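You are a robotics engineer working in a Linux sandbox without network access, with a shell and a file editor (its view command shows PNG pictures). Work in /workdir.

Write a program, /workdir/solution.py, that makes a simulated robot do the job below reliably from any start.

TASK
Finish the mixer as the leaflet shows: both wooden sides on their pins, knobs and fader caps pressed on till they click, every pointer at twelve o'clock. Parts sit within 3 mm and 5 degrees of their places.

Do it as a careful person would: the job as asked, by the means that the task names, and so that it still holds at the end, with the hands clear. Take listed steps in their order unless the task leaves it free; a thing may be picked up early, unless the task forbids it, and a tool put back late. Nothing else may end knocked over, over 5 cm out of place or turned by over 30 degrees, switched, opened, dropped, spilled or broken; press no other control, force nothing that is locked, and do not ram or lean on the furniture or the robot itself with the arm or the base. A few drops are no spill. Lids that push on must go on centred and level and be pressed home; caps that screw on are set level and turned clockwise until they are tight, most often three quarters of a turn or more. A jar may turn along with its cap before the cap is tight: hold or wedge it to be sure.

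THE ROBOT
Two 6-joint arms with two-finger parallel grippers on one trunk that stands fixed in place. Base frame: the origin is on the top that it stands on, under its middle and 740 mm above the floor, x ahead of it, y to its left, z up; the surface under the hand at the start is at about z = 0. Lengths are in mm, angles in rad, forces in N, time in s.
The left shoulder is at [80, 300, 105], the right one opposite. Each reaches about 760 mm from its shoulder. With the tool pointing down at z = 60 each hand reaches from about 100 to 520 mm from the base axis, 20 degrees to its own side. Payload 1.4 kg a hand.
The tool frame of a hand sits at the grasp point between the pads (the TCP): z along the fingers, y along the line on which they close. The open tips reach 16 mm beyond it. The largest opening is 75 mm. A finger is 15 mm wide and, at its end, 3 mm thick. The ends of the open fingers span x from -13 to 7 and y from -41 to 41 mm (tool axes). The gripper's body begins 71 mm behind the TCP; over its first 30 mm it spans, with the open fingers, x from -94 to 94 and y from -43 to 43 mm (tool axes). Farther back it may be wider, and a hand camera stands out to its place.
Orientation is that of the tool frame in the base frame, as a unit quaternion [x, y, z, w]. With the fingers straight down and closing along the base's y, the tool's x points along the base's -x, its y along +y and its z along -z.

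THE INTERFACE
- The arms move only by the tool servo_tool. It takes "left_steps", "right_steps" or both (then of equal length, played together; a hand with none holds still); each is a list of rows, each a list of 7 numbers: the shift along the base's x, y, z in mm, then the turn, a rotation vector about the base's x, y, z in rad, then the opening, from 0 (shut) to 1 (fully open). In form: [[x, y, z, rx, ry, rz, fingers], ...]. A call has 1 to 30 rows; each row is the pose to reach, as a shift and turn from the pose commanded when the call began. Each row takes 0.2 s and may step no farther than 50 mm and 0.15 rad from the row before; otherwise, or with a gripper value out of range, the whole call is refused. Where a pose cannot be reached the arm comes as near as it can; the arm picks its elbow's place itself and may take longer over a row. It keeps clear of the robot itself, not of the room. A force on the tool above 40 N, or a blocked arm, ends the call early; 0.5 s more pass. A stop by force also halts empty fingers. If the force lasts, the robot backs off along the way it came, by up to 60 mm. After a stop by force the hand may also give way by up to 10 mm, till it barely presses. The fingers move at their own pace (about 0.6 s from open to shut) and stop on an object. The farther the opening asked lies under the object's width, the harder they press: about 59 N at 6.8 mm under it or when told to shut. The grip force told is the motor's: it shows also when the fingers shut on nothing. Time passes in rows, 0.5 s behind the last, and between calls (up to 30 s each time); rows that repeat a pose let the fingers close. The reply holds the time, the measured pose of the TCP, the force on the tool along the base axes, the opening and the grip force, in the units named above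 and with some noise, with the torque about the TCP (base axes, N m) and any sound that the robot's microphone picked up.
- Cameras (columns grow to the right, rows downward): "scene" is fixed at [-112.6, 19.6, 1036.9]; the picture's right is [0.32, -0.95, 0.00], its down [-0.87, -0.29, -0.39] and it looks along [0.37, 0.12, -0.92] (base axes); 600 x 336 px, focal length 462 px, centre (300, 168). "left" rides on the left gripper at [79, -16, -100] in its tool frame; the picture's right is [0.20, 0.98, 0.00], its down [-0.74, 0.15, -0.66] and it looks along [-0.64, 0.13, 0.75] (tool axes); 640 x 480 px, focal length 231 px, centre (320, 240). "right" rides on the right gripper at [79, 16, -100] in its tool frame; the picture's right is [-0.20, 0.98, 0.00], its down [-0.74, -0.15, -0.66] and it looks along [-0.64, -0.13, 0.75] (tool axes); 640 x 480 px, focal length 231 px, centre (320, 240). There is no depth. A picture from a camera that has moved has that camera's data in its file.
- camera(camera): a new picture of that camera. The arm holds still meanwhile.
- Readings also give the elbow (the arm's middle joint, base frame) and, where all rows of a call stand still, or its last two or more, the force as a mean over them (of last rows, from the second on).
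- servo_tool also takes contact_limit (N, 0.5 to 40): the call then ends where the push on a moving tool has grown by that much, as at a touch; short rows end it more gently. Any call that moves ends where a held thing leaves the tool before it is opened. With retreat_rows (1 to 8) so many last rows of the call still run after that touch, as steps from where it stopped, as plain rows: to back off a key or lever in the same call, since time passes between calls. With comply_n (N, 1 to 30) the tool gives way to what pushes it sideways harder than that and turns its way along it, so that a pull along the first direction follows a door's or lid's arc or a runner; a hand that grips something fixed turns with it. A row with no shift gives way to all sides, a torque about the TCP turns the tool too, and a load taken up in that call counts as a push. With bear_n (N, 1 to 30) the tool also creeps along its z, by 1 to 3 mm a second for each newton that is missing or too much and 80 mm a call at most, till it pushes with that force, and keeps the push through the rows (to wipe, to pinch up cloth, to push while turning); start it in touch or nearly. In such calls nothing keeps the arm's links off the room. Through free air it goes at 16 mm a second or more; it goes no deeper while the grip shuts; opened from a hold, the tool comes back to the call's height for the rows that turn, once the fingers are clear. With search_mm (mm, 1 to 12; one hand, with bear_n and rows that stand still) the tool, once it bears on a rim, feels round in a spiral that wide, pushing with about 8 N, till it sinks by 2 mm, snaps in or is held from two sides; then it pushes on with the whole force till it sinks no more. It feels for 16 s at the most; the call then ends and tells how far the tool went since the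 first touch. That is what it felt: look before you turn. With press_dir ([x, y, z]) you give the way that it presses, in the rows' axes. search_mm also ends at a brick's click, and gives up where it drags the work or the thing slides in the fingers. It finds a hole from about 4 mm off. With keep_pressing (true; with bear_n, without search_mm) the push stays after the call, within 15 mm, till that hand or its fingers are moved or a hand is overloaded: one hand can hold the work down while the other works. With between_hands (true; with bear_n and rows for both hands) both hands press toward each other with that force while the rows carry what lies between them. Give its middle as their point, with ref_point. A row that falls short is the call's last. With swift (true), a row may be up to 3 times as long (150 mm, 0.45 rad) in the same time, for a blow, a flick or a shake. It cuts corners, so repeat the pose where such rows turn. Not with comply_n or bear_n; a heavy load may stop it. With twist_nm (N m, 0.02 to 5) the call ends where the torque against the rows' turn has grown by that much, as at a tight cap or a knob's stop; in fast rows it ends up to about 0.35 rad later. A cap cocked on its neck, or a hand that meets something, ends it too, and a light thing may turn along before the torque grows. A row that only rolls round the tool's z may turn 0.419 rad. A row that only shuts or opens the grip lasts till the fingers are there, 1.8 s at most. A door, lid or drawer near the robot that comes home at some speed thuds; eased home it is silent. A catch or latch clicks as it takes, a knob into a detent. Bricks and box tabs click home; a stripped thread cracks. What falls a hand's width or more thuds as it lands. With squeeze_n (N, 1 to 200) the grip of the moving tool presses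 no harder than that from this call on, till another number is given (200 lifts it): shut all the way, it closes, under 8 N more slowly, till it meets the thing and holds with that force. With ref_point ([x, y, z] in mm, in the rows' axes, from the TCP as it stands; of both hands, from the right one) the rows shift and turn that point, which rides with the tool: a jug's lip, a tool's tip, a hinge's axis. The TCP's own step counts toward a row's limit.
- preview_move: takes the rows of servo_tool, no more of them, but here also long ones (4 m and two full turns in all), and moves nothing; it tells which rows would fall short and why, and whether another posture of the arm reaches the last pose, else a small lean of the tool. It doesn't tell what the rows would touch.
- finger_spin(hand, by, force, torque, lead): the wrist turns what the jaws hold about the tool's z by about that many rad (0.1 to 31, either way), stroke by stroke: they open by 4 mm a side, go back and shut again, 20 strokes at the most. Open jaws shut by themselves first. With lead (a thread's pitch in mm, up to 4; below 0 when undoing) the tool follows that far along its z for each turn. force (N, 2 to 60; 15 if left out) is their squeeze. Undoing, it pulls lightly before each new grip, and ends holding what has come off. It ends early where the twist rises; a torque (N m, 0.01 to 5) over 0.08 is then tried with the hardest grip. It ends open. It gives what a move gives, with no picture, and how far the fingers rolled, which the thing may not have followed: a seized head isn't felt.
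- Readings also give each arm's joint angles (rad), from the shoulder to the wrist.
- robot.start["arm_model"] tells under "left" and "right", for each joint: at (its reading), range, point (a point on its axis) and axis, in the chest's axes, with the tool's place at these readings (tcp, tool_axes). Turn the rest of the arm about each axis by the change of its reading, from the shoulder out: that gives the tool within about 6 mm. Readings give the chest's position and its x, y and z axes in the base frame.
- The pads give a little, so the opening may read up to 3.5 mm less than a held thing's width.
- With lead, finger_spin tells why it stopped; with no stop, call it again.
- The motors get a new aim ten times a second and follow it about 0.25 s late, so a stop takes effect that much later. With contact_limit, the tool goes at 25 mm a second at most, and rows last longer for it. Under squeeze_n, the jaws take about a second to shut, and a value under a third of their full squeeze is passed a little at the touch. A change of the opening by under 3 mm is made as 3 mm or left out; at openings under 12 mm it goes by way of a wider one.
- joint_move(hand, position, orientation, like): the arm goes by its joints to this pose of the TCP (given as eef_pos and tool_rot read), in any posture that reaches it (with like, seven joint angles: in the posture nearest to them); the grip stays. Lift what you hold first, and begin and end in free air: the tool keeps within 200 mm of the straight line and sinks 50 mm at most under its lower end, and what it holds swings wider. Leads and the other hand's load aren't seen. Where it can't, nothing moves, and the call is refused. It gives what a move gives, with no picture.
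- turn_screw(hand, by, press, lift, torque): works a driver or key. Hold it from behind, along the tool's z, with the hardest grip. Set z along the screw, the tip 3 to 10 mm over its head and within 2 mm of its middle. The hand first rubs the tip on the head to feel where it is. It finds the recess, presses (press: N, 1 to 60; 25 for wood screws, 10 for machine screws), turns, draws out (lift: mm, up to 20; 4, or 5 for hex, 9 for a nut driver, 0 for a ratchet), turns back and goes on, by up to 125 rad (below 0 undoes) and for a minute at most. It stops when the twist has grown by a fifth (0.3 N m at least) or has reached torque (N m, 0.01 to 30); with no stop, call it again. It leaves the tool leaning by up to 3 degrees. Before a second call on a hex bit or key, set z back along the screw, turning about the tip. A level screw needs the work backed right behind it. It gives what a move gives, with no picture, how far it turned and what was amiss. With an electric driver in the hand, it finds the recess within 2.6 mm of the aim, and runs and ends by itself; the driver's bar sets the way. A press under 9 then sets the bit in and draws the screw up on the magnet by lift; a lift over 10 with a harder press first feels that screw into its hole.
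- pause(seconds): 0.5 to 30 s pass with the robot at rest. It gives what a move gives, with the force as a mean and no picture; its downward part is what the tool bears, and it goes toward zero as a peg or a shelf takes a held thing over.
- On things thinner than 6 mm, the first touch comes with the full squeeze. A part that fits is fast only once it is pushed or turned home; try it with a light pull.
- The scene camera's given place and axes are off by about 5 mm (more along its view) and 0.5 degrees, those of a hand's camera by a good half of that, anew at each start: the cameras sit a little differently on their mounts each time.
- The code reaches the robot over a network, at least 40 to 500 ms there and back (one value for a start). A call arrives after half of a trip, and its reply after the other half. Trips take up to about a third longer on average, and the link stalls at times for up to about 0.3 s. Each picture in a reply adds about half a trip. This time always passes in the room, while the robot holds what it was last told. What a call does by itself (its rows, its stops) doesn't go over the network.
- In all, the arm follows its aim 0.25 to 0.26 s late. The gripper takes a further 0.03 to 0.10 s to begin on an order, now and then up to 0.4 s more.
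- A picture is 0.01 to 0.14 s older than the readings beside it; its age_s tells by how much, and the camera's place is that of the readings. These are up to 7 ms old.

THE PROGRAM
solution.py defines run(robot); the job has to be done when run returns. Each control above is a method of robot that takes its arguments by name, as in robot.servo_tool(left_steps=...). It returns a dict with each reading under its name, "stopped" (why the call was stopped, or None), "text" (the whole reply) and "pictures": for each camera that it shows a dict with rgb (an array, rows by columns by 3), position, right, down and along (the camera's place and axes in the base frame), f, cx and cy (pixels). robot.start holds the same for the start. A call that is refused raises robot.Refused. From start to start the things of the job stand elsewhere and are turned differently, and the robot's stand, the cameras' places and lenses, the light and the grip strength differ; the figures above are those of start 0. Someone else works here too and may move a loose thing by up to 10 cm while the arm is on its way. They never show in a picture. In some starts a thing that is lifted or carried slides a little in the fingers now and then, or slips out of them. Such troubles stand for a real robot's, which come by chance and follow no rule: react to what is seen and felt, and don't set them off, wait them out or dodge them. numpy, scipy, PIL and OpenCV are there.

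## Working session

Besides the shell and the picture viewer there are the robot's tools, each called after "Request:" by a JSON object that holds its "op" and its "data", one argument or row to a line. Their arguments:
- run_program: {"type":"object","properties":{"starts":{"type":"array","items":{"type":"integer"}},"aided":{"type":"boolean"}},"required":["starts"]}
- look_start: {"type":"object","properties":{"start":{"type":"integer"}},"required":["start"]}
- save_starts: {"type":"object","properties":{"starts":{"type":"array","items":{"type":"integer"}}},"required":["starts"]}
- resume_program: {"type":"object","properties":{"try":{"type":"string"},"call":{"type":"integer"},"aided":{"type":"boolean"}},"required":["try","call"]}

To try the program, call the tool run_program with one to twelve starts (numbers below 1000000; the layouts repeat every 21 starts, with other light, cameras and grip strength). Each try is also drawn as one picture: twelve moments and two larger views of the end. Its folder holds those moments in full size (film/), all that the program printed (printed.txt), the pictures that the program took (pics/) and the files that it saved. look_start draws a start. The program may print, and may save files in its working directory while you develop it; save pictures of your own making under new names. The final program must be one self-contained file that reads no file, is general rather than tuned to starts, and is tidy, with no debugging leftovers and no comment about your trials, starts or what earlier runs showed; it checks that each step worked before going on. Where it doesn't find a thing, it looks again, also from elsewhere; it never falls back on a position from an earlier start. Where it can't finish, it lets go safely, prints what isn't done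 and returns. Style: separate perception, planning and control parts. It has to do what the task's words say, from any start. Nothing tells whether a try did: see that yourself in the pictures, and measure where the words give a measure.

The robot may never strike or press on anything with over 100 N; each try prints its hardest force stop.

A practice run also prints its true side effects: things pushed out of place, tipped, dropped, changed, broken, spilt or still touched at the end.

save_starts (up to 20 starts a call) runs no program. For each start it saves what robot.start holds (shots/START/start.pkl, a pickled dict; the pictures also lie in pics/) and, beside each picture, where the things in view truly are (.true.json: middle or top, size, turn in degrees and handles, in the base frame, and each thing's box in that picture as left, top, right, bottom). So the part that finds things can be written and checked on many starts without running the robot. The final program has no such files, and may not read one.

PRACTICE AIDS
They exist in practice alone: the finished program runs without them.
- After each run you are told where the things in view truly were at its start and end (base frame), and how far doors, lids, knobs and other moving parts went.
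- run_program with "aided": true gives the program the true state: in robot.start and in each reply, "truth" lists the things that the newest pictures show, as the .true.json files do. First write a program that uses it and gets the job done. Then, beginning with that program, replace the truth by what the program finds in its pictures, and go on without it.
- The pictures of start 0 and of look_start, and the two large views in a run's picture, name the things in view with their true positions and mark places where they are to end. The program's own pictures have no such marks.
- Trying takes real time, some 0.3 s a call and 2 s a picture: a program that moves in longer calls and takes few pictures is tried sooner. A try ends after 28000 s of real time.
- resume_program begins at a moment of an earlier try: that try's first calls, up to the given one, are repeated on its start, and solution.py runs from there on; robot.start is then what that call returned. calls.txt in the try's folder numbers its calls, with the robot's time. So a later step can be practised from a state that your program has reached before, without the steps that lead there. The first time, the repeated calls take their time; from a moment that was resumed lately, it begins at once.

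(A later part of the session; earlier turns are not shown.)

```bash
cd /workdir && cat src/d_percep.py
```

```text
# =============================================================================
# Perception
# =============================================================================

class View:
    """One picture of a hand camera, with the arm's state when it was taken."""

    def __init__(self, picture, side, q, opening, calibration):
        self.rgb, self.focal = picture["rgb"], picture["f"]
        self.centre = np.array([picture["cx"], picture["cy"]], float)
        self.size = np.array(self.rgb.shape[1::-1])
        self.side, self.q, self.opening = side, q, opening
        self.locate(calibration)

    def locate(self, calibration):
        self.pose, self.eye = calibration.camera(self.side, self.q), calibration.eye(self.side)

    @property
    def tool(self):
        return self.pose @ invert(self.eye)

    def project(self, points):
        """Where points of the base frame show."""
        points = (points - self.pose[:3, 3]) @ self.pose[:3, :3]
        return points[..., :2] / np.maximum(points[..., 2:], 1.0) * self.focal + self.centre

    def contains(self, pixels, margin=0):
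        return ((pixels > margin) & (pixels < self.size - margin)).all(-1)

    def shows(self, pixels):
        """Which of these pixels lie in the picture and beside the hand."""
        shown = self.contains(pixels, 6)
        shown[shown] = ~self.hand_mask[tuple(pixels[shown].astype(int).T[::-1])]
        return shown

    def on_level(self, pixels, z):
        """Where the rays through these pixels meet a horizontal plane."""
        rays = np.c_[(pixels - self.centre) / self.focal, np.ones(len(pixels))] @ self.pose[:3, :3].T
        return self.pose[:3, 3] + rays * ((z - self.pose[Z, 3]) / np.minimum(rays[:, 2:], -1e-3))

    def silhouette(self, points):
        return cv2.convexHull(np.clip(self.project(points), -3000, 3000).astype(np.float32))[:, 0]

    def mask(self, bodies, margin):
        """The pixels within a margin of convex bodies, each given by its corners."""
        mask = np.zeros(self.rgb.shape[:2], np.uint8)
        for corners in bodies:
            cv2.fillConvexPoly(mask, self.silhouette(corners).astype(np.int32), 1)
        return cv2.dilate(mask, np.ones((2 * margin + 1,) * 2, np.uint8)) > 0

    @cached_property
    def hand_mask(self):
        bodies = [lattice([-70, 8], [-46, 46], [-68, -101]), lattice([-70, 0], [-32, 32], [-101, -125])]
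        for finger in SIDES.values():
            corners = finger_corners(self.opening, finger)
            bodies += [np.vstack(pair) for pair in zip(corners, corners[1:])]
        return self.mask([apply(self.tool, body) for body in bodies], 4)


def sample(image, pixels):
    """The image's values at a two-dimensional array of pixel positions."""
    pixels = (pixels - 0.5).astype(np.float32)
    return cv2.remap(image, pixels[..., 0], pixels[..., 1], cv2.INTER_CUBIC, borderMode=cv2.BORDER_REPLICATE)


# ---- The faceplate ----------------------------------------------------------

def bright_spots(view):
    """Centres of small bright marks, as directions in the camera frame."""
    grey = view.rgb.astype(np.float32).mean(2)
    ground = cv2.medianBlur(grey.astype(np.uint8), 11).astype(np.float32)
    rise = np.clip(grey - ground, 0, None)
    count, labels, stats, _ = cv2.connectedComponentsWithStats((rise > np.maximum(10, 0.2 * ground)).astype(np.uint8))
    grown = np.where(labels > 0, labels, cv2.dilate(labels.astype(np.float32), np.ones((3, 3))).astype(int)).ravel()
    rows, columns = np.indices(grey.shape) + 0.5
    mass = np.bincount(grown, rise.ravel(), count) + 1e-9
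    centres = np.stack([np.bincount(grown, (rise * c).ravel(), count) / mass for c in (columns, rows)], 1)
    whole = (stats[:, :2] > 0).all(1) & (stats[:, :2] + stats[:, 2:4] < view.size).all(1)
    return (centres[whole & (stats[:, 4] <= 110)] - view.centre) / view.focal


@dataclass
class FaceFix:
    """The faceplate's pose in a camera's frame. The score counts the marks that fit."""
    pose: np.ndarray
    covariance: np.ndarray = None
    score: float = 0.0


def lock_on_marks(pose, spots, focal):
    """Refine the faceplate's pose by pairing its marks with the nearest bright spots."""
    for reach in (3, 3, 3, 2.5, 2, 1.5, 1, 0.5, 0.5):
        points = apply(pose, MARKS)
        depth = np.maximum(points[:, Z], 1.0)
        expected = points[:, :2] / depth[:, None]
        distance, nearest = spots.query(expected)
        limit = np.maximum(reach / depth, 0.7 / focal)
        paired = (distance < limit) & (depth > 30)
        if paired.sum() < 10:
            return FaceFix(pose)
        (x, y), near, zero = expected[paired].T, 1 / depth[paired], np.zeros(paired.sum())
        weight = np.tile(1 / np.hypot(1, 3 * distance[paired] / limit[paired]), 2)
        slope = np.r_[np.c_[-x * y, 1 + x * x, -y, near, zero, -x * near],
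                      np.c_[-1 - y * y, x * y, x, zero, near, -y * near]] * weight[:, None]
        error = (spots.data[nearest[paired]] - expected[paired]).T.ravel() * weight
        information = slope.T @ slope + 1e-12 * np.eye(6)
        pose = from_twist(np.linalg.solve(information, slope.T @ error)) @ pose
    score = np.exp(-(distance[paired] * focal / 0.4) ** 2).sum()
    return FaceFix(pose, np.linalg.inv(information) * (0.4 / focal) ** 2, score)


def better_fix(fix, rival):
    """The first fix, unless the rival is clearly better."""
    return rival if rival.score > 1.1 * fix.score + 3 else fix


def track_face(view, face):
    """The faceplate's pose, given that it is within a few mm of where it is expected.

    The faders' ticks also fit when they are one place off, so those poses get their chance.
    """
    spots = cKDTree(bright_spots(view))
    fix = lock_on_marks(invert(view.pose) @ face, spots, view.focal)
    rivals = [lock_on_marks(fix.pose @ shift(y=step), spots, view.focal) for step in (-TICK_PITCH, TICK_PITCH)]
    return better_fix(fix, max(rivals, key=lambda rival: rival.score))


def search_face(view, face, reach, yaws, tilts):
    """The faceplate's pose, by a vote over shifts, turns and camera tilts about the expected one."""
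    spots = cKDTree(bright_spots(view))
    pixels = spots.data * view.focal + view.centre
    expected_camera, guesses = view.pose, []
    for about_x, about_y in itertools.product(tilts, tilts):
        view.pose = expected_camera @ from_twist([about_x, about_y, 0, 0, 0, 0])
        found = view.on_level(pixels, FACE_HEIGHT)[:, :2] - face[:2, 3]
        found = found[norm(found) < reach + 130]
        for yaw in yaw_of(face) + yaws:
            cells = ((found[:, None] - apply(turn(Z, yaw), MARKS)[:, :2]).reshape(-1, 2) + reach) / 2
            cells = cells[((cells >= 0) & (cells < reach)).all(1)].astype(int)
            votes = np.bincount(cells @ [reach, 1], minlength=reach ** 2).reshape(reach, reach).astype(np.float32)
            votes = cv2.GaussianBlur(votes, (0, 0), 0.7) - cv2.GaussianBlur(votes, (0, 0), 3)
            for _ in range(2):
                i, j = np.unravel_index(votes.argmax(), votes.shape)
                place = face[:3, 3] + [2 * i + 1 - reach, 2 * j + 1 - reach, 0]
                guesses.append((votes[i, j], invert(view.pose) @ shift(*place) @ turn(Z, yaw)))
                votes[max(i - 2, 0):i + 3, max(j - 2, 0):j + 3] = 0
    view.pose = expected_camera
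    guesses.sort(key=lambda guess: -guess[0])
    return max((lock_on_marks(pose, spots, view.focal) for _, pose in guesses[:30]), key=lambda fix: fix.score)


def find_mixer(views):
    """The faceplate's rough pose, from wherever small bright marks crowd together; or None."""
    crowds = []
    for view in views:
        places = view.on_level(bright_spots(view) * view.focal + view.centre, FACE_HEIGHT)
        places = places[norm(places - view.pose[:3, 3]) < 520]
        if len(places):
            crowd = max(norm(places[:, None] - places) < 110, key=np.sum)
            crowds.append((crowd.sum(), view, places[crowd].mean(0)))
    best_score, best_pose = 40.0, None
    for _, view, middle in sorted(crowds, key=lambda crowd: -crowd[0]):
        fix = search_face(view, shift(*middle), 100, rad(np.arange(0, 360, 3)), rad([-3, 0, 3]))
        if fix.score > best_score:
            best_score, best_pose = fix.score, view.pose @ fix.pose
        if best_score > 90:
            break
    return best_pose


def lever_evidence(view, face, channel, ys):
    """For each y, how clearly both ends of a light blade show on this fader's dark slot."""
    camera, step = apply(invert(face), view.pose[None, :3, 3])[0], ys[1] - ys[0]
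    pixels = view.project(apply(face, lattice([channel], ys, [1.0])))
    light = np.log(sample(view.rgb.astype(np.float32).mean(2), pixels[None])[0].clip(0) + 15)
    usable = view.shows(pixels) & (ys > ys[0] + 1.5) & (ys < ys[-1] - 1.5)
    rise = ndimage.gaussian_filter1d(light, 0.7 / step, order=1) / step * usable
    overhang = (ys - camera[Y]) * min(1 / abs(channel - camera[X]), 8.5 / camera[Z])
    ends = [-end * np.interp(ys + end * (BLADE_HALF + np.maximum(end * overhang, 0)), ys, rise) for end in (-1, 1)]
    return np.minimum(*ends).clip(0) * np.exp(-abs(overhang) / 3) * norm(np.gradient(pixels, axis=0))


def find_lever(sightings, channel):
    """The y of a fader's lever, from views with the faceplate's pose in each."""
    ys = np.arange(*FADER_TRAVEL, 0.1)
    return ys[sum(lever_evidence(view, face, channel, ys) for view, face in sightings).argmax()]


# ---- Loose parts ------------------------------------------------------------

HUES = {"red": (-30, 20, 0.45), "yellow": (-105, -68, 0.5),
        "green": (-168, -120, 0.4), "blue": (105, 152, 0.33)}       # from, to (degrees), least depth
SURE = 1.1      # the support from which a sighted part is taken for real


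@dataclass(eq=False)
class Part:
    """A part on the table. Support grows with each sighting; doubt is less for a near and full view."""
    kind: Kind
    pose: np.ndarray
    support: float
    doubt: float

    def overlaps(self, other):
        offset = abs((invert(self.pose) @ other.pose)[:2, 3])
        return other.kind is self.kind and (offset < ((25, 130) if self.kind.form == "side" else 20)).all()


def table_tint(views):
    """The colour that the grey table has in these views of one camera."""
    colours = []
    for view in views:
        pixels = lattice(np.arange(10, view.size[0], 12), np.arange(10, 0.4 * view.size[1], 12))
        places = view.on_level(pixels, 0)
        columns, rows = pixels[(places[:, X] > 0) & (norm(places - view.pose[:3, 3]) < 500)].astype(int).T
        colours.append(view.rgb[rows, columns])
    return np.median(np.vstack(colours), 0)


def log_colours(view, tint):
    return np.log(cv2.GaussianBlur(view.rgb * (1 / tint).astype(np.float32), (0, 0), 0.8) + 0.07)


def colour_masks(view, tint):
    """For each colour, pairs of masks: pixels that clearly have it, and those that may."""
    logs = log_colours(view, tint)
    redness, blueness = logs[..., 0] - logs[..., 1], logs[..., 2] - logs[..., 1]
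    hue, depth = np.degrees(np.arctan2(blueness, redness)), np.hypot(redness, blueness)
    masks = {colour: [((hue > low) & (hue < high) & (depth > least),) * 2]
             for colour, (low, high, least) in HUES.items()}
    light = cv2.morphologyEx(logs.mean(2), cv2.MORPH_CLOSE, np.ones((3, 3), np.uint8))
    levels = [(light > level) & (depth < 0.3) for level in np.arange(-0.3, 1.1, 0.11)]
    masks["white"] = list(zip(levels[1:], levels))
    wood = (redness + 0.45 * blueness > 0.08) & (redness > 0.12) & (redness < 0.5) & (blueness < 0) & (light > -1.2)
    masks["walnut"] = [(wood, wood)]
    return masks


def fill_of(hull, layers):
    """The area within a convex outline, and each layer's count of pixels there."""
    low = np.maximum(hull.min(0).astype(int), 0)
    high = np.maximum(hull.max(0).astype(int) + 1, 0)
    window = layers[low[1]:high[1], low[0]:high[0]]
    if not window.size:
        return np.zeros(layers.shape[2])
    inside = cv2.fillConvexPoly(np.zeros(window.shape[:2], np.uint8), np.int32((hull - low - 0.5) * 8), 1, shift=3)
    return window[inside > 0].sum(0)


def match_silhouette(view, kind, pose, layers):
    """Slide and turn a standing part until it covers the colour best. Returns its pose and the match."""
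    core = kind.corners[kind.corners[:, Z] > 0] if kind.colour == "white" else kind.corners
    halo = kind.corners + [5, 60 if kind is SIDE_PANEL else 5, 5] * np.sign(kind.corners - [0, 0, kind.half[Z]])
    least_shown = 0.25 if kind is SIDE_PANEL else 0.75

    def match(pose):
        hull = view.silhouette(apply(pose, core))
        clear, _, seen = fill_of(hull, layers)
        around = fill_of(view.silhouette(apply(pose, halo)), layers)[1]
        around -= fill_of(view.silhouette(apply(pose, kind.corners)), layers)[1]
        return clear / (max(seen, least_shown * cv2.contourArea(hull), 1) + around)

    best, lever = match(pose), kind.half[Y]
    for step in (32, 16, 8, 4, 2, 1) if kind.form == "side" else (2, 1):
        moves = [shift(x=step), shift(y=step)] + [turn(Z, step / lever)] * (kind.form != "knob")
        moves += [invert(move) for move in moves]
        for _ in range(4):
            score, moved = max(((match(pose @ move), pose @ move) for move in moves), key=lambda pair: pair[0])
            if score <= best:
                break
            best, pose = score, moved
    return pose, best


def find_parts(view, tint, kinds, blind):
    """The standing parts that a view shows outside its blind pixels."""
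    found, masks = [], colour_masks(view, tint)
    for kind in kinds:
        height = kind.height * (0.85 if kind.colour == "white" else 0.5)
        for clear, maybe in masks[kind.colour]:
            layers = np.dstack([clear & ~blind, maybe & ~blind, ~blind])
            _, labels, stats, centres = cv2.connectedComponentsWithStats(layers[..., 0].astype(np.uint8))
            places = view.on_level(centres + 0.5, height)
            distances = norm(places - view.pose[:3, 3])
            depths = (places - view.pose[:3, 3]) @ view.pose[:3, Z]
            sizes = stats[:, 4] * (depths / view.focal) ** 2 * depths / distances / (4 * kind.half[X] * kind.half[Y])
            for i in np.flatnonzero((stats[:, 4] > 20) & (sizes > 0.25) & (sizes < 4.5) & (places[:, X] > -45)
                                    & (places[:, X] < 700) & (distances < 700)):
                spread = np.cov(view.on_level(np.argwhere(labels == i)[:, ::-1] + 0.5, height)[:, :2].T)
                across = np.linalg.eigh(spread)[1][:, 0]
                start = shift(*places[i, :2]) @ turn(Z, np.arctan2(across[Y], across[X]))
                pose, match = match_silhouette(view, kind, start, layers)
                if match > (0.72 if kind is SIDE_PANEL else 0.62):
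                    pose = pose @ turn(Z, pointer_turn(view, kind, pose)) if kind.form == "knob" else pose
                    hull = view.silhouette(apply(pose, kind.corners))
                    hidden = max(1 - fill_of(hull, layers)[2] / cv2.contourArea(hull), 0)
< truncated lines 299-348 >
...1], 1).T
    return offsets[peak] + 0.25 * np.clip((before - after) / np.minimum(before - 2 * top + after, -1e-6), -2, 2), top


def line_offsets(view, kind, pose):
    """Points of the pointer or line, with normals, how far off it shows and its contrast."""
    points, across = marking(kind)
    offsets = np.linspace(-2.4, 2.4, 25)
    pixels = view.project(apply(pose, points[:, None] + offsets[:, None] * across).reshape(len(points), -1, 3))
    profiles = sample(ink(view, kind), pixels)
    flanks = np.linspace(profiles[:, :2].mean(1), profiles[:, -2:].mean(1), len(offsets)).T
    contrast = (profiles - flanks).max(1)
    mass = np.clip(profiles - flanks - 0.25 * contrast[:, None], 1e-6, None)
    shown = (pixels * mass[..., None]).sum(1) / mass.sum(1)[:, None]
    centres = pixels[:, len(offsets) // 2]
    normal = (centres[-1] - centres[0])[::-1] * [1, -1] / norm(centres[-1] - centres[0])
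    return points, np.tile(normal, (len(points), 1)), (shown - centres) @ normal, contrast


def fit_part(view, kind, pose, pivot, spread, held=False):
    """Refine a part's pose on its outline and marking. Returns it and the share of the outline that fits.

    The spread says how far the pose may be off: turns about and shifts along the pivot's axes.
    """
    rgb = view.rgb.astype(np.float32)
    image = np.dstack([rgb.mean(2) * (1.0 if kind.colour == "white" else 0.35),
                       rgb[..., 0] - rgb[..., 1], rgb[..., 2] - rgb[..., 1]])
    prior, twist = np.array(spread, float) ** -2, np.zeros(6)
    start = invert(pivot) @ pose
    for stage, reach in enumerate((5, 4, 3, 2, 2, 1.5, 1.5)):
        pose = pivot @ from_twist(twist) @ start
        if stage == 3 and kind.form == "knob" and spread[Z] > 0.1:
            twist[Z] += pointer_turn(view, kind, pose)
            pose = pivot @ from_twist(twist) @ start
        points, normals = outline(view, kind, pose)
        pixels, in_tool = view.project(apply(pose, points)), apply(invert(view.tool) @ pose, points)
        if held and kind.form != "side":
            free = (in_tool[:, X] > FINGER_FRONT + 2) | (abs(in_tool[:, Y]) < view.opening / 2 - 2.5)
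        else:
            free = view.shows(pixels)
        if free.sum() < 12:
            return pose, 0.0
        points, normals = points[free], normals[free]
        offsets, strength = edge_offsets(image, pixels[free], normals, reach)
        share = np.mean((abs(offsets) < 1) & (strength > 5))
        weights = np.clip(strength / 15, 0, 1) ** 2 / 0.6 ** 2
        if stage >= 3 and kind.form != "side":
            on_line, across, line, contrast = line_offsets(view, kind, pose)
            points, normals, offsets = np.r_[points, on_line], np.r_[normals, across], np.r_[offsets, line]
            weights = np.r_[weights, np.clip(contrast / 20, 0, 1) ** 2 / 0.15 ** 2]
        trials = view.project(apply(pivot @ from_twist(twist + 1e-4 * np.eye(7, 6, -1)) @ start, points))
        slope = ((trials[1:] - trials[0]) * normals).sum(-1).T / 1e-4
        change = np.zeros(6)
        for tightness in (1.5, 3, 4.5, 6):
            robust = weights / (1 + ((offsets - slope @ change) * tightness / reach) ** 2)
            change = np.linalg.solve(slope.T @ (slope * robust[:, None]) + np.diag(prior),
                                     slope.T @ (robust * offsets) - prior * twist)
        twist += change
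    return pivot @ from_twist(twist) @ start, share


def fit_standing(view, kind, pose):
    """The exact pose of a part that stands upright near this pose, and the share of its outline that fits."""
    turning = 0.2 if kind.form == "knob" else 0.08
    return fit_part(view, kind, pose, pose, [1e-4, 1e-4, turning, 3, 3, 0.01])


def recognise(view, kind, pose):
    """The exact pose of a part that stands within a few mm of this pose, or None.

    This goes by outline and marking, so it also works in the hand's deep shadow.
    """
    fits = [fit_standing(view, kind, pose @ shift(x, y)) for x, y in ((0, 0), (0, 5), (0, -5), (4, 0), (-4, 0))]
    if kind is not SIDE_PANEL:
        fits = [fit for fit in fits if np.median(line_offsets(view, kind, fit[0])[3]) > 14]
    best, least = max((share for _, share in fits), default=0), 0.2 if kind is SIDE_PANEL else 0.4
    log("  recognise", np.round([f[1] for f in fits], 2))  #DBG
    return next((pose for pose, share in fits if share > max(best - 0.08, least)), None)


class Hold:
    """Where a part sits in the fingers, kept relative to the hand's camera."""

    def __init__(self, move, calibration, in_tool):
        self.move, self.kind, self.calibration = move, move.kind, calibration
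        self.in_camera = invert(calibration.eye(move.side)) @ in_tool

    @property
    def in_tool(self):
        return self.calibration.eye(self.move.side) @ self.in_camera

    @property
    def points(self):
        return apply(self.in_tool, lattice([-1, 1], np.linspace(-1, 1, 7), [0]) * self.kind.half)

    def _fit(self, view, spread, drops):
        poses = view.pose @ self.in_camera @ shift(z=-np.array(drops))
        fits = [fit_part(view, self.kind, pose, pose, spread, held=True) for pose in poses]
        pose, share = max(fits[0], *((pose, share - 0.1) for pose, share in fits), key=lambda fit: fit[1])
        log("  hold", np.round([f[1] for f in fits], 2), tw(invert(view.pose @ self.in_camera) @ pose))  #DBG
        if share > 0.4:
            self.in_camera = invert(view.pose) @ pose
        return share > 0.4

    def measure(self, view):
        """Find the part right after it was gripped, when its height in the fingers is known."""
        if self.kind is SIDE_PANEL:
            return self._fit(view, [0.003, 0.003, 0.02, 1.5, 4, 0.01], [0])
        return self._fit(view, [0.003, 0.003, 0.018, 2.5, 2.5, 0.01], [0])

    def follow(self, view):
        """Find the part again; it may have slid down since."""
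        if self.kind is SIDE_PANEL:
            return self._fit(view, [0.001, 0.001, 0.01, 0.2, 2, 0.01], [0])
        return self._fit(view, [0.003, 0.003, 0.003, 0.2, 0.2, 3], [0, 4, 8])

    def deepen(self, drop):
        """The part proved to hang that much lower. It looks as it did, so it lies farther along the line of sight."""
        sight = apply(self.in_camera, [[0, 0, self.kind.height]])[0]
        self.in_camera = shift(*sight * drop / -(sight @ self.in_camera[:3, Z])) @ self.in_camera


# ---- Everything else on the table -------------------------------------------

def stereo_points(first, second):
    """Points on textured things above the table that two neighbouring views both show."""
    focal, size = 150.0, (520, 330)
    baseline = second.pose[:3, 3] - first.pose[:3, 3]
    right = baseline / norm(baseline)
    down = np.cross(first.pose[:3, Z] + second.pose[:3, Z], right)
    axes = np.c_[right, down / norm(down), np.cross(right, down / norm(down))]
    lens = np.array([[focal, 0, size[0] / 2], [0, focal, size[1] / 2], [0, 0, 1]])
    images, usable = [], []
    for view in (first, second):
        own = np.array([[view.focal, 0, view.centre[0] - 0.5], [0, view.focal, view.centre[1] - 0.5], [0, 0, 1]])
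        warp = lens @ axes.T @ view.pose[:3, :3] @ np.linalg.inv(own)
        grey = cv2.GaussianBlur(cv2.cvtColor(view.rgb, cv2.COLOR_RGB2GRAY), (0, 0), 0.8)
        images.append(cv2.warpPerspective(grey, warp, size))
        usable.append(cv2.erode(cv2.warpPerspective(np.uint8(~view.hand_mask), warp, size), np.ones((7, 7))) > 0)
    matcher = cv2.StereoSGBM_create(0, 80, 5, P1=200, P2=1600, disp12MaxDiff=1, uniquenessRatio=12,
                                    speckleWindowSize=200, speckleRange=1)
    disparity = matcher.compute(*images) / 16
    texture = cv2.blur(abs(cv2.Sobel(np.log(images[0] + np.float32(15)), -1, 1, 0)), (5, 5))
    rows, columns = np.nonzero((disparity > 8) & usable[0] & (texture > 0.1))
    both = usable[1][rows, np.maximum(columns - disparity[rows, columns].round().astype(int), 0)]
    rows, columns = rows[both], columns[both]
    rays = np.c_[columns, rows, np.ones(len(rows))] @ np.linalg.inv(lens).T @ axes.T
    rays *= (focal * norm(baseline) / disparity[rows, columns])[:, None]
    points, ranges, height = first.pose[:3, 3] + rays, norm(rays), first.pose[Z, 3]
    return points[(ranges > 0.76 * height) & (ranges < 2 * height) & (points[:, Z] > 14 + 0.03 * ranges)
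                  & (points[:, Z] < height - 110)]


def seen_through(view, tint, points):
    """Which points have nothing but bare table behind them in this view, so that nothing is there."""
    logs, window = log_colours(view, tint), np.ones((9, 9), np.uint8)
    even = cv2.morphologyEx(logs[..., 1], cv2.MORPH_GRADIENT, window) < 0.16
    bare = even & (np.ptp(logs, axis=2) < 0.16) & (abs(logs[..., 1] + 0.05) < 0.35)
    pixels = view.project(points)
    through = view.shows(pixels) & (points[:, Z] < view.pose[Z, 3] - 0.4 * norm(points - view.pose[:3, 3]))
    through[through] = bare[tuple(pixels[through].astype(int).T[::-1])]
    return through


# ---- All that is known of the table -----------------------------------------

@dataclass(eq=False)
class Slot:
    """A part's place on the faceplate."""
    kind: Kind
    x: float
    y: float
    filled: bool = False


def solid_distance(points, pose, half, rounded=False):
    """Distance to a box or an upright cylinder that stands on the pose; negative inside."""
    local = abs((points - pose[:3, 3]) @ pose[:3, :3] - [0, 0, half[Z]])
    if rounded:
        local[..., X], local[..., Y] = np.hypot(local[..., X], local[..., Y]), 0
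    beyond = local - half
    return norm(np.maximum(beyond, 0)) + np.minimum(beyond.max(-1), 0)


class Scene:
    """The loose parts, the mixer's slots, and a distance map of everything else on the table."""

    CELL, CORNER, CELLS = 8.0, np.array([-160.0, -960.0, 0.0]), (125, 240, 50)

    def __init__(self, calibration):
        self.calibration = calibration
        self.slots = [Slot(kind, *place) for kind in STEPS for place in kind.places]
        self.parts = []
        self.tints = {}
        self.clutter = np.full(self.CELLS, 500.0)

    def open_slots(self, kind):
        return [slot for slot in self.slots if slot.kind is kind and not slot.filled]

    def candidates(self, kind, least_support=0.0):
        """The best supported parts of a kind, one for each open slot."""
        parts = [part for part in self.parts if part.kind is kind and part.support > least_support]
        return sorted(parts, key=lambda part: -part.support)[:len(self.open_slots(kind))]

    def loose(self):
        likely = [part for kind in STEPS for part in self.candidates(kind)]
        return [part for part in self.parts if part in likely or part.support > SURE]

    def fitted(self):
        face = self.calibration.face()
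        return [(slot.kind, face @ shift(slot.x, slot.y, slot.kind.seat)) for slot in self.slots if slot.filled]

    def note_parts(self, view, target=None):
        """Update the loose parts from a view, which is aimed at the target if any. Returns those that it shows."""
        mixer = [apply(self.calibration.face(), lattice([-1, 1], [-1, 1], [-3, 14]) * [*FACE_HALF, 1])]
        blind = view.hand_mask | view.mask(mixer + [apply(pose, kind.corners) for kind, pose in self.fitted()], 4)
        shown = []
        for sighting in find_parts(view, self.tints[view.side], filter(self.open_slots, STEPS), blind):
            known = next(filter(sighting.overlaps, self.parts), None)
            if known is None:
                self.parts.append(known := Part(sighting.kind, sighting.pose, 0.0, np.inf))
            if known is target or sighting.doubt < 1.1 * known.doubt:
                known.pose, known.doubt = sighting.pose, sighting.doubt
            known.support = min(known.support + min((350 / sighting.doubt) ** 2, 2), 4)
            shown.append(known)
        blind |= view.mask([apply(part.pose, part.kind.corners) for part in shown if part.kind is SIDE_PANEL]
                           + [apply(self.calibration.face(), lattice([-1, 1], [-1, 1], [-48, 0]) * [*PLATE_HALF, 1])], 6)
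        for part in [part for part in self.parts if part not in shown]:
            pixels = view.project(apply(part.pose, part.kind.corners))
            near = norm(part.pose[:3, 3] - view.pose[:3, 3]) < 300 and view.contains(pixels, 15).all()
            if near and not blind[tuple(pixels.astype(int).T[::-1])].any():
                if part.kind is SIDE_PANEL or recognise(view, part.kind, part.pose) is None:
                    self.doubt(part)
        return shown

    def doubt(self, part):
        """A part did not show where it should have."""
        part.support -= 2
        self.parts = [part for part in self.parts if part.support > 0]

    def map_clutter(self, points, views):
        """Build the distance map from surface points; all that lies under one counts as solid."""
        points = points[sum(seen_through(view, self.tints[view.side], points) for view in views) < 2]
        points = points[(self._mixer_distance(points) > 25) & (body_clearance(points[:, None] * [1, 1, 0]) > 58)]
        for part in self.loose():
            points = points[solid_distance(points, part.pose, part.kind.half) > 22]
        edges = [low + self.CELL * np.arange(count + 1) for low, count in zip(self.CORNER, self.CELLS)]
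        counts = np.histogramdd(points, edges)[0]
        labels, count = ndimage.label(counts >= 2, np.ones((3, 3, 3)))
        surface = (np.bincount(labels.ravel()) >= 30)[labels] & (labels > 0)
        solid = np.logical_or.accumulate(surface[..., ::-1], 2)[..., ::-1]
        if solid.any():
            self.clutter = (ndimage.distance_transform_edt(~solid) - ndimage.distance_transform_edt(solid)) * self.CELL

    def _mixer_distance(self, points):
        return solid_distance(points, self.calibration.face() @ shift(z=-FACE_HEIGHT), np.r_[PLATE_HALF, 31])

    def clearance(self, points, ignore=None, fitting=False, leeway=0.0):
        """For each set of points, the gap to the nearest thing.

        A hand that fits a part may be on the mixer. The clutter is only roughly known: its distance
        counts half, and the leeway is added to that.
        """
        cells = np.moveaxis((points - self.CORNER) / self.CELL - 0.5, -1, 0)
        gaps = ndimage.map_coordinates(self.clutter, cells, order=1, mode="nearest").min(-1) / 2 - 3 + leeway
        if not fitting:
            gaps = np.minimum(gaps, self._mixer_distance(points).min(-1))
        low, high = points.min(-2), points.max(-2)
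        for kind, pose in self.fitted() + [(part.kind, part.pose) for part in self.loose() if part is not ignore]:
            corners = apply(pose, kind.corners)
            near = (low < corners.max(0) + 30).all(-1) & (high > corners.min(0) - 30).all(-1)
            distances = solid_distance(points[near], pose, kind.half, kind.form == "knob")
            gaps[near] = np.minimum(gaps[near], distances.min(-1))
        return gaps
```

```bash
cd /workdir && sed -n 295,352p src/d_percep.py; cat src/e_plan.py
```

```text
                if match > (0.72 if kind is SIDE_PANEL else 0.62):
                    pose = pose @ turn(Z, pointer_turn(view, kind, pose)) if kind.form == "knob" else pose
                    hull = view.silhouette(apply(pose, kind.corners))
                    hidden = max(1 - fill_of(hull, layers)[2] / cv2.contourArea(hull), 0)
                    found.append(Part(kind, pose, match, distances[i] * (1 + 2 * hidden) / match))
    found.sort(key=lambda part: -part.support)
    return [part for i, part in enumerate(found) if not any(map(part.overlaps, found[:i]))]


# ---- The exact pose of one part ---------------------------------------------

def ink(view, kind):
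    """An image in which the part's pointer or line is bright."""
    rgb = view.rgb.astype(np.float32)
    return rgb.min(2) if kind.colour in ("red", "blue") else -rgb.max(2)


def marking(kind):
    """Points along a knob's pointer or a cap's line, and the direction across it."""
    if kind.form == "knob":
        return lattice([0], np.linspace(1.3, kind.half[Y] - 2.4, 8), [kind.height]), np.array([1.0, 0, 0])
    return lattice(np.linspace(-4, 4, 8), [0], [kind.height]), np.array([0, 1.0, 0])


def pointer_turn(view, kind, pose):
    """How far a knob's pointer is turned from the pose's y axis, roughly."""
    angles = rad(np.arange(-180, 180, 4))
    rays = apply(pose @ turn(Z, angles), marking(kind)[0][1:-1])
    strength = sample(ink(view, kind), view.project(rays)).mean(1)
    return angles[ndimage.gaussian_filter1d(strength, 2, mode="wrap").argmax()]


def outline(view, kind, pose):
    """Points of the part on its silhouette, and the outward direction in the picture at each."""
    pixels = view.project(apply(pose, kind.corners))
    first = cv2.convexHull(pixels.astype(np.float32), returnPoints=False)[:, 0]
    second = np.roll(first, -1)
    along = pixels[second] - pixels[first]
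    ends = np.r_[0, np.cumsum(norm(along))]
    steps = np.arange(0.75, ends[-1], max(1.5, ends[-1] / 600))
    edge = np.searchsorted(ends, steps) - 1
    share = ((steps - ends[edge]) / norm(along)[edge])[:, None]
    normals = along[edge, ::-1] * [1, -1] / norm(along)[edge, None]
    normals *= np.sign(((pixels[first[edge]] - pixels.mean(0)) * normals).sum(1))[:, None]
    return kind.corners[first[edge]] * (1 - share) + kind.corners[second[edge]] * share, normals


def edge_offsets(image, pixels, normals, reach):
    """How far along each normal the strongest nearby edge lies, and its strength."""
    offsets = np.arange(-reach - 1, reach + 1.01, 0.5)
    profiles = sample(image, pixels[:, None] + offsets[:, None] * normals[:, None])
    slopes, offsets = norm(profiles[:, 2:] - profiles[:, :-2]), offsets[1:-1]
    peak = np.clip((slopes * np.exp(-(offsets / reach) ** 2 / 2)).argmax(1), 1, len(offsets) - 2)
    before, top, after = np.take_along_axis(slopes, peak[:, None] + [-1, 0, 1], 1).T
    return offsets[peak] + 0.25 * np.clip((before - after) / np.minimum(before - 2 * top + after, -1e-6), -2, 2), top


def line_offsets(view, kind, pose):


# =============================================================================
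# Planning
# =============================================================================

LOOK_HEIGHT = 25.0          # of the hand over its grasp, for the last look at a part
LINE_UP_HEIGHT = 23.0       # of a held part over the faceplate, for the look that aims it
CARRY_HEIGHT = 105.0        # of a carried part over the table
SIDE_GRIP = 15.0            # how far the fingertips reach down over a side
RELAY_COST = 10.0
HIGH_RING = rad(np.linspace(90, -90, 7)), 290, 300, rad(30), 0      # swings, radius, height, pitch and roll of a sweep
LOW_RING = rad(np.linspace(-90, 90, 6)), 200, 165, rad(8), 0
NEAR_RING = rad(np.linspace(60, -60, 3)), 200, 165, rad(8), rad(-90)
NO_LOAD = np.zeros((0, 3))


def ring_posture(swing, radius, z, pitch):
    """Joint angles that put the hand straight out from its base."""
    return inverse(turn(Z, swing) @ shift(radius, 0, z - arm_base(1)[Z, 3]) @ tool_attitude(0, pitch))


def sweep_postures(side, swings, radius, z, pitch, roll):
    return ring_posture(side * swings, radius, z, pitch) + [0, 0, 0, 0, 0, side * roll]


def parked(side):
    return ring_posture(1.2 * side, 220, 230, rad(25))


def tucked(q):
    """The same swing and roll, with the hand drawn in and up."""
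    return np.r_[ring_posture(q[0], 235, 190, rad(18))[:5], q[5]]


@dataclass
class Grasps:
    """Ways to hold a kind of part: the tool's pose in the part's frame, the opening to take it with, and costs."""
    poses: np.ndarray
    openings: np.ndarray
    carry_costs: np.ndarray
    fit_costs: np.ndarray


def grasps_of(kind):
    """Knobs and caps are held with the fingertips level with their undersides, sides by their top edge.

    A grasp that is askew or far off the middle will do to move a part, but not to fit it.
    """
    pitches, spares = rad([0, -12, 12, -24, 24, 34, 44]), [18, 11]
    if kind is SIDE_PANEL:
        options, tips = lattice(rad([90, 270]), pitches, spares, [-25, 25, -55, 55, -80, 80]), kind.height - SIDE_GRIP
    else:
        options, tips = lattice(rad(np.arange(0, 360, 15)), pitches, spares, [0]), 0
    heading, pitch, spare, offset = options.T
    attitude = tool_attitude(0, pitch)
    lowest = apply(attitude, finger_corners(0, 1).reshape(-1, 3))[..., Z].min(-1)
    pads = apply(attitude, [[0, 0, 9]])[:, 0, X]
    widths = np.ptp(apply(turn(Z, -heading), kind.corners)[..., Y], axis=-1).round()
    askew = (abs(np.sin(2 * heading)) > 0.1) & (kind.form == "cap")
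    carry_costs = (pitch / rad(24)) ** 2 + (offset / 50) ** 2 + (widths > widths.min() + 2) + 3 * askew + 2 * (spare < 18)
    fit_costs = np.where(askew | (abs(offset) > 30), np.inf, (np.maximum(pitch, 0) / rad(10)) ** 2 + 3 * (offset > 0))
    poses = turn(Z, heading) @ shift(offset - pads, 0, tips - lowest) @ attitude
    return Grasps(poses, widths + spare, carry_costs, fit_costs)


GRASPS = {kind: grasps_of(kind) for kind in STEPS}


@dataclass
class Move:
    """One arm takes a part to its slot, or else to a free place on the table from which it can get there."""
    side: int
    part: Part
    choice: int                 # which of the grasps
    cost: float
    slot: Slot
    flip: float = 0.0           # the part's turn on the slot; symmetric parts go on either way round
    place: np.ndarray = None

    def __post_init__(self):
        self.kind = self.part.kind
        self.grasp, self.opening = GRASPS[self.kind].poses[self.choice], GRASPS[self.kind].openings[self.choice]


def count_in_view(eye, tools, points, farthest):
    """For each tool pose, how many of the points the camera sees well and past the fingers."""
    rays = apply(invert(tools), points) - eye[:3, 3]
    directions = rays @ eye[:3, :3]
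    framed = (abs(directions[..., :2]) < directions[..., 2:] * [1.3, 0.98]).all(-1)
    at_fingers = eye[:3, 3] + rays * (eye[X, 3] - FINGER_FRONT) / np.maximum(-rays[..., :1], 1e-3)
    hidden = (at_fingers[..., Z] < 30) & (abs(at_fingers[..., Y]) < 14 + 0.45 * abs(FINGERTIP - at_fingers[..., Z]))
    return (framed & ~hidden & (norm(rays) < farthest)).sum(-1)


class Planner:
    """Chooses arms, grasps and paths. Costs grow as the hand nears a thing or a joint nears its limit."""

    def __init__(self, scene):
        self.scene, self.calibration = scene, scene.calibration
        self.sides = []
        self.setbacks = []      # (side, tool pose) where something went wrong

    @contextmanager
    def attempt(self, side, tool):
        """If the steps within fail, later plans shun this tool pose."""
        try:
            yield
        except Fault:
            self.setbacks.append((side, tool))
            raise

    # ---- Single poses and paths ----

    def clearance(self, side, q, opening, load=NO_LOAD, **options):
        """For each posture, the arm's gap to the nearest thing. The load is given as points in the tool frame."""
        points = np.concatenate([apply(forward(q), np.vstack([hand_points(opening, side), load])), wrist_points(q)], -2)
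        points = apply(arm_base(side), points)
        true_points = apply(self.calibration.tool(side, q) @ invert(arm_base(side) @ forward(q)), points)
        own = np.minimum(body_clearance(points), pole_clearance(side, q))
        return np.minimum(self.scene.clearance(true_points, **options), own / 2 + 5)

    def costs(self, side, tools, openings, lift, **options):
        """The cost of working at each tool pose and lifting straight up from it."""
        q = self.calibration.joints(side, tools)
        margins = np.minimum(joint_margin(q), joint_margin(self.calibration.joints(side, shift(z=lift) @ tools)))
        gaps, possible = np.zeros(len(tools)), margins > 0.04
        for opening in np.unique(openings[possible]):
            chosen = possible & (openings == opening)
            gaps[chosen] = self.clearance(side, q[chosen], opening, **options)
            chosen &= gaps <= 0
            if chosen.any():
                possible[chosen] = self.clearance(side, q[chosen], opening, leeway=8, **options) > 0
        costs = (np.maximum(0.15 - margins, 0) / 0.06) ** 2 + (np.maximum(10 - gaps, 0) / 3) ** 2
        for setback in (tool for arm, tool in self.setbacks if arm == side):
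            difference = to_twist(invert(setback) @ tools)
            angles = norm(difference[:, :3])
            costs += (norm(difference[:, 3:]) < 18) * (2 + 5 * (angles < 0.35) + 30 * (angles < 0.1))
        return np.where(possible, costs + 15 * (gaps <= 0), np.inf)

    def above(self, side, tool, rise, opening, load=NO_LOAD, watched=NO_LOAD):
        """Joint angles that far over a tool pose, leaning and shifted as little as reach, room and the view allow."""
        out = tool[:2, 3] - arm_base(side)[:2, 3]
        radial = turn(Z, np.arctan2(out[Y], out[X]))
        lean, outward = lattice(rad(np.arange(-12, 41, 4)), [0, 20, 45, -15, -30, -50, -80, -120]).T
        moves = radial @ shift(outward, 0, rise) @ turn(Y, -lean) @ invert(radial)
        q = self.calibration.joints(side, shift(*tool[:3, 3]) @ moves @ shift(*-tool[:3, 3]) @ tool)
        q = np.clip(q[np.isfinite(q).all(-1)], JOINT_LOW + 0.05, JOINT_HIGH - 0.05)
        tools = self.calibration.tool(side, q)
        errors = to_twist(invert(shift(z=rise) @ tool) @ tools)
        too_low = np.maximum(tool[Z, 3] + rise - tools[:, Z, 3], 0)
        return q[np.argmin(10 * norm(errors[:, :3]) + norm(errors[:, 3:]) / 10 + too_low / 2
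                           + np.maximum(12 - self.clearance(side, q, opening, load), 0)
                           - count_in_view(self.calibration.eye(side), tools, watched, 340))]

    def lookout(self, move):
        """Joint angles well back from a move's grasp, from where its part is in view."""
        tool = move.part.pose @ move.grasp
        watched = apply(move.part.pose, lattice([-1, 0, 1], [-1, 0, 1], [1]) * (move.kind.half + [15, 15, 0]))
        return self.above(move.side, shift(*-100 * tool[:2, Z]) @ tool, CARRY_HEIGHT, move.opening, watched=watched)

    def climb(self, side, tool, rise, opening, load):
        """Joint waypoints from just over a tool pose up to that far over it."""
        first = self.calibration.joints(side, shift(z=LOOK_HEIGHT) @ tool)
        return [first if joint_margin(first) > 0 else self.above(side, tool, LOOK_HEIGHT, opening, load),
                *(self.above(side, tool, step, opening, load) for step in np.arange(rise, 50, -40)[::-1])]

    def route(self, side, start, goal, opening, load):
        """Joint waypoints to the goal: straight if that is clear, else by way of tucked postures."""
        routes, ends = [], np.array([start, goal])
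        rolled = np.c_[ends[:, :5], ends[::-1, 5]]
        for vias in ([], [tucked(goal)], [tucked(start)], [tucked(start), tucked(goal)], [rolled[0]], [rolled[1]],
                     [tucked(start), tucked(rolled[1])], [tucked(rolled[0]), tucked(goal)]):
            stops = [start, *vias, goal]
            q = np.vstack([np.linspace(a, b, 2 + int(norm((b - a) * [22, 20, 16, 12, 10, 6])))[1:]
                           for a, b in zip(stops, stops[1:])])
            lowest = apply(self.calibration.tool(side, q), np.vstack([hand_points(opening, side), load]))[..., Z].min(-1)
            gaps = np.minimum(self.clearance(side, q, opening, load), lowest - 20)
            routes.append((np.exp(-gaps[gaps < 22] / 5).sum() + 0.2 * len(vias), stops[1:]))
            if routes[-1][0] < 0.3:
                break
        return min(routes, key=lambda route: route[0])[1]

    def calibration_postures(self, side, count=7):
        """Postures that differ as much as possible and show the faceplate from near by."""
        middle = self.calibration.face()[:3, 3]
        out = middle - arm_base(side)[:3, 3]
        options = lattice(rad([-80, -40, 0, 40, 80]), rad([0, 15, 30, 50]), [180, 230], [-50, 0, 50], [-50, 0, 50])
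        tools = tool_attitude(np.arctan2(out[Y], out[X]) + options[:, 0], options[:, 1])
        cameras = tools @ camera_mount(side)
        sight = cameras[:, :3, :3] @ [0, -0.485, 0.875]
        tools[:, :3, 3] = middle + options[:, [3, 4, 2]] * [1, 1, 0] - options[:, 2:3] * sight - cameras[:, :3, 3]
        q = self.calibration.joints(side, tools)
        hands = apply(tools, hand_points(0, side))
        usable = (joint_margin(q) > 0.1) & (hands[..., X].max(-1) < middle[X] + 100) & (hands[..., Z].min(-1) > 100)
        usable[usable] = self.clearance(side, q[usable], 0) > 15 if usable.any() else False
        options, q = options[usable], q[usable]
        if len(q) < count:
            return []
        chosen = [np.argmin(abs(options) @ [100, 100, 1, 0.7, 0.7])]
        while len(chosen) < count:
            chosen.append(np.argmax(norm((q[:, None] - q[chosen]) * [2, 1, 1, 1, 1, 0.5]).min(1)))
        return [q[chosen[0]], *sorted(q[chosen[1:]], key=lambda posture: posture[5])]

    # ---- Whole moves ----

    def pick_costs(self, side, part, poses=None, chosen=slice(None)):
        """The cost of each grasp on a part where it stands, or at each of other poses."""
        grasps = GRASPS[part.kind]
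        tools = (part.pose if poses is None else poses[:, None]) @ grasps.poses[chosen]
        openings = np.broadcast_to(grasps.openings[chosen], tools.shape[:-2])
        sight_line = np.outer([0.5, 0.75], camera_mount(side)[:3, 3]) - [0, 0, 8]
        costs = self.costs(side, tools.reshape(-1, 4, 4), openings.ravel(), LOOK_HEIGHT, load=sight_line, ignore=part)
        return costs.reshape(openings.shape) + grasps.carry_costs[chosen]

    def fit_costs(self, side, slot):
        """The cost of fitting a part with each grasp, and the flip that goes with it."""
        kind, grasps = slot.kind, GRASPS[slot.kind]
        flips, costs = np.arange(0, 6, kind.period), []
        openings = np.minimum(grasps.openings, grasps.openings.min() + 10)
        for flip in flips:
            tools = shift(slot.x, slot.y, kind.seat) @ turn(Z, flip) @ grasps.poses
            lift = LINE_UP_HEIGHT - kind.seat
            marks = count_in_view(self.calibration.eye(side), shift(z=lift) @ tools, MARKS, 240)
            costs.append(self.costs(side, self.calibration.face() @ tools, openings, lift, fitting=True)
                         + grasps.fit_costs + (np.maximum(70 - marks, 0) / 20) ** 2)
        return np.min(costs, 0), flips[np.argmin(costs, 0)]

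    def free_place(self, part, putting, taking=None):
        """A clear place near the mixer to stand a part on, with its cost.

        Putting and taking each give a side and a cost for each grasp; the grasp to put it with is returned too.
        """
        kind, face = part.kind, self.calibration.face()
        spots = lattice(np.arange(100, 460, 20), np.arange(-700, 700, 20), [0])
        spots = spots[self.scene.clearance(spots[:, None], ignore=part) > 38]
        for side, _ in filter(None, (putting, taking)):
            spots = spots[norm(spots - arm_base(side)[:3, 3]) < 490]
        spots = spots[np.argsort(norm(spots - face[:3, 3]))[:75:3]]
        poses = (shift(*spots.T)[:, None] @ turn(Z, rad(np.arange(0, 360, 30)))).reshape(-1, 4, 4)
        body = lattice([-1, 1], np.linspace(-1, 1, 11), [0.3, 2]) * kind.half
        poses = poses[self.scene.clearance(apply(poses, body), ignore=part) > 22]
        if not len(poses):
            return np.inf, None, None
        total, grasps = norm(poses[:, :3, 3] - face[:3, 3]) / 100, []
        for side, costs in filter(None, (putting, taking)):
            chosen = np.argsort(costs)[:3]
            table = self.pick_costs(side, part, poses, chosen) + costs[chosen]
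            total = total + table.min(1)
            grasps.append(chosen[table.argmin(1)])
        return total.min(), poses[total.argmin()], grasps[0][total.argmin()]

    def place_to_rest(self, move):
        """Where to stand a part that is held for this move; at worst where it came from."""
        costs = np.where(np.arange(len(GRASPS[move.kind].poses)) == move.choice, 0, np.inf)
        cost, place, _ = self.free_place(move.part, (move.side, costs))
        return place if cost < np.inf else move.part.pose

    def next_move(self, parts, slots, busy_side):
        """The move to make first, in the cheapest way of bringing these parts to these slots; or None."""
        picks = np.array([[self.pick_costs(side, part) for side in self.sides] for part in parts])
        fits, flips = np.moveaxis([[self.fit_costs(side, slot) for side in self.sides] for slot in slots], 2, 0)
        picks += 0.5 * (np.array(self.sides) != busy_side)[:, None]
        direct = picks[:, None] + fits
        relayed = picks.min((1, 2))[:, None] + fits.min((1, 2)) + RELAY_COST
        best = np.minimum(direct.min((2, 3)), relayed)
        for i, j in sorted(zip(*linear_sum_assignment(np.minimum(best, 1e3))), key=lambda pair: best[pair]):
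            arm, grasp = np.unravel_index(direct[i, j].argmin(), picks[i].shape)
            moves = [Move(self.sides[arm], parts[i], grasp, direct[i, j, arm, grasp], slots[j], flips[j, arm, grasp])]
            if relayed[i, j] < moves[0].cost:
                giver, taker = picks[i].min(1).argmin(), fits[j].min(1).argmin()
                cost, place, grasp = self.free_place(parts[i], (self.sides[giver], picks[i, giver]),
                                                     (self.sides[taker], fits[j, taker]))
                if place is not None:
                    moves.append(Move(self.sides[giver], parts[i], grasp, cost + RELAY_COST, slots[j], place=place))
            move = min(moves, key=lambda move: move.cost)
            if move.cost < np.inf:
                return move
        return None
```

```bash
cd /workdir && cat src/f_control.py
```

```text
# =============================================================================
# Control
# =============================================================================

class Arm:
    """One arm: its latest readings, and the pose from which its next move is counted."""

    ROW_SHIFT, ROW_TURN, ROWS_PER_CALL = 46.0, 0.14, 22
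    FRICTION_BAND = np.array([7, 13, -11, 8, -9, 8]) * 1e-3

    def __init__(self, robot, name, calibration):
        self.robot, self.name, self.side, self.calibration = robot, name, SIDES[name], calibration
        self.clicked = False        # whether a part has clicked home, and not come off again since
        self._read(robot.start)
        self.aim, self.grip = forward(self.q), FULL_OPENING

    def _read(self, reply):
        a = reply[f"{self.name}_joint angles"]
        tool = forward([-self.side * a[0], a[1], a[3], a[4], self.side * (a[5] - np.pi / 2), self.side * a[6]])
        tool[:3, 3] = np.array(reply[f"{self.name}_eef_pos"]) - arm_base(self.side)[:3, 3]
        self.q = inverse(tool)
        self.opening = reply[f"{self.name}_opening"]
        heard = reply.get("heard") or ""
        if "snap" in heard or "pop" in heard:
            self.clicked = heard.rfind("snap") > heard.rfind("pop")
        self.reply = reply  #DBG

    @property
    def tool(self):
        return self.calibration.tool(self.side, self.q)

    def joints(self, tool, heights=0.0):
        return self.calibration.joints(self.side, shift(z=heights) @ tool)

    def _poses(self, waypoints):
        """Tool poses through the waypoints, by straight lines in joint space, one for each row."""
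        if joint_margin(waypoints).min() < -0.02:
            raise Fault("a pose is out of reach")
        last, poses = inverse(self.aim), []
        for q in np.clip(waypoints, JOINT_LOW + 0.01, JOINT_HIGH - 0.01):
            for count in itertools.count(1):
                line = forward(np.linspace(last, q, count + 1))
                steps = to_twist(invert(line[:-1]) @ line[1:])
                if norm(steps[:, :3]).max() < self.ROW_TURN and norm(steps[:, 3:]).max() < self.ROW_SHIFT:
                    break
            last = q
            poses += list(line[1:])
        return np.array(poses)

    def _rows(self, poses):
        turns = Rotation.from_matrix(poses[:, :3, :3] @ self.aim[:3, :3].T).as_rotvec()
        rows = np.c_[poses[:, :3, 3] - self.aim[:3, 3], turns, np.full(len(poses), self.grip / FULL_OPENING)]
        return {f"{self.name}_steps": rows.tolist()}

    def can_reach(self, waypoints):
        """Whether the robot itself agrees to go there, and to shake at the last two waypoints."""
        shaken = self._shaken(np.repeat(waypoints[-2:], 2, 0), np.array([3, 3, 1.5, 1.5]))
        rows = self._rows(self._poses(np.vstack([waypoints[:-1], shaken]))[-self.ROWS_PER_CALL:])
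        return self.robot.preview_move(**rows)["text"].startswith("every row is in reach")

    def move(self, waypoints, grip=None):
        """Run through joint waypoints."""
        self.grip = self.grip if grip is None else min(grip, FULL_OPENING)
        poses = self._poses(np.atleast_2d(waypoints))
        for chunk in np.split(poses, range(len(poses) - self.ROWS_PER_CALL, 0, -self.ROWS_PER_CALL)[::-1]):
            try:
                reply = self.robot.servo_tool(**self._rows(chunk))
            except self.robot.Refused as refusal:
                raise Fault(str(refusal))
            self._read(reply)
            self.aim = chunk[-1]
            if reply.get("heard") or reply["stopped"]: log("  heard", reply.get("heard"), "stopped", reply["stopped"])  #DBG
            if reply["stopped"] or "out of reach" in reply["text"]:
                log("  text", self.q.round(2).tolist(), self.opening, remarks(reply))  #DBG
                self.aim = forward(self.q)
                raise Fault(reply["stopped"] or "the arm fell short")

        self.move([inverse(self.aim)] * 2, opening)

    def _shaken(self, path, strengths):
        """A joint path with a to-and-fro on top that keeps the joints from sticking."""
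        if joint_margin(path).min() < 0:
            raise Fault("a pose is out of reach")
        shaken = path + ((-1.0) ** np.arange(len(strengths)) * strengths)[:, None] * self.FRICTION_BAND
        return np.vstack([np.clip(shaken, JOINT_LOW, JOINT_HIGH), path[-1]])

    def settle(self, waypoints, grip=None):
        """Move through free air; a fading shake then brings the joints to the middle of their friction and play."""
        waypoints = np.atleast_2d(waypoints)
        self.move(np.vstack([waypoints, self._shaken(waypoints[-1:], np.linspace(3, 0.5, 12))]), grip)
        self.aim = forward(self.q)

    def lower(self, tool, heights):
        """Shake the tool down through these heights over a pose. Returns the height that it got to."""
        strengths = np.r_[2.2, 1.8, np.full(len(heights), 1.3)][:len(heights)]
        self.move(self._shaken(self.joints(tool, np.r_[heights, [heights[-1]] * 3]), np.r_[strengths, 1.2, 0.9, 0.6]))
        return self.tool[Z, 3] - tool[Z, 3]

    def touch_down(self, tool):
        """Lower the tool toward a pose until it rests on something. Returns at what height over the pose."""
        for heights in ([21, 17, 13, 9, 6, 3, 0, -2, -4], [-6, -8], [-10, -13], [-16, -20]):
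            height = self.lower(tool, heights)
            if height > heights[-1] + 2:
                return height
        raise Fault("the table was not felt")

    def _pushing(self, tool, point, force):
        """The joint aims with which a point of the tool frame pushes straight down at this pose.

        The joints are soft, so each is aimed past its place by as much as its share of the push bends it.
        """
        q = self.joints(tool, -2.0)
        return np.clip(q + gravity_torques(q, [(6, point, force)]) / JOINT_STIFFNESS, JOINT_LOW, JOINT_HIGH)

    def peck(self, tool, point, start):
        """Come down on a pose from a height over it and bear on it lightly. Returns where the point is from there."""
        down = self.joints(tool, np.r_[np.arange(start, 4.5, -2), 4:-3:-1])
        path = np.vstack([down, *(self._pushing(tool, point, force) for force in (1.2, 2.4, 3.5, 3.5, 3.5, 3.5))])
        self.move(self._shaken(path, np.r_[2.2, 1.8, np.full(len(path) - 5, 1.3), 1.2, 0.9, 0.6]))
        return (apply(self.tool, [point]) - apply(tool, [point]))[0]

    def press(self, tool, point, force):
        """Push straight down with a point of the tool frame, then ease off."""
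        pushing = self._pushing(tool, point, force)
        self.move(np.vstack([np.linspace(inverse(self.aim), pushing, 9)[1:], pushing]))
        log("  press", force, self.clicked, tw(invert(tool) @ self.tool), self.reply[self.name + "_wrist_force"])  #DBG
        self.move(np.linspace(pushing, 0.9 * self.q + 0.1 * pushing, 6)[1:])
        log("  eased", tw(invert(tool) @ self.tool))  #DBG

    def rock(self, part, angle):
        """Tilt the tool about a held part's underside, each way once, while drawing up lightly."""
        tilts = angle * np.array([0.3, 0.6, 1, 1, 0.5, 0, -0.5, -1, -1, -0.5, 0])
        pivot = make_pose(self.tool[:3, :3], part[:3, 3])
        self.move(self.joints(pivot @ turn(X, tilts) @ invert(pivot) @ self.tool, 3.0))
        log("  rocked", np.degrees(angle), self.clicked, tw(invert(pivot) @ self.tool))  #DBG

    def look(self):
        picture = self.robot.camera(camera=self.name)["pictures"][self.name]
        return View(picture, self.side, self.q, self.opening, self.calibration)
```

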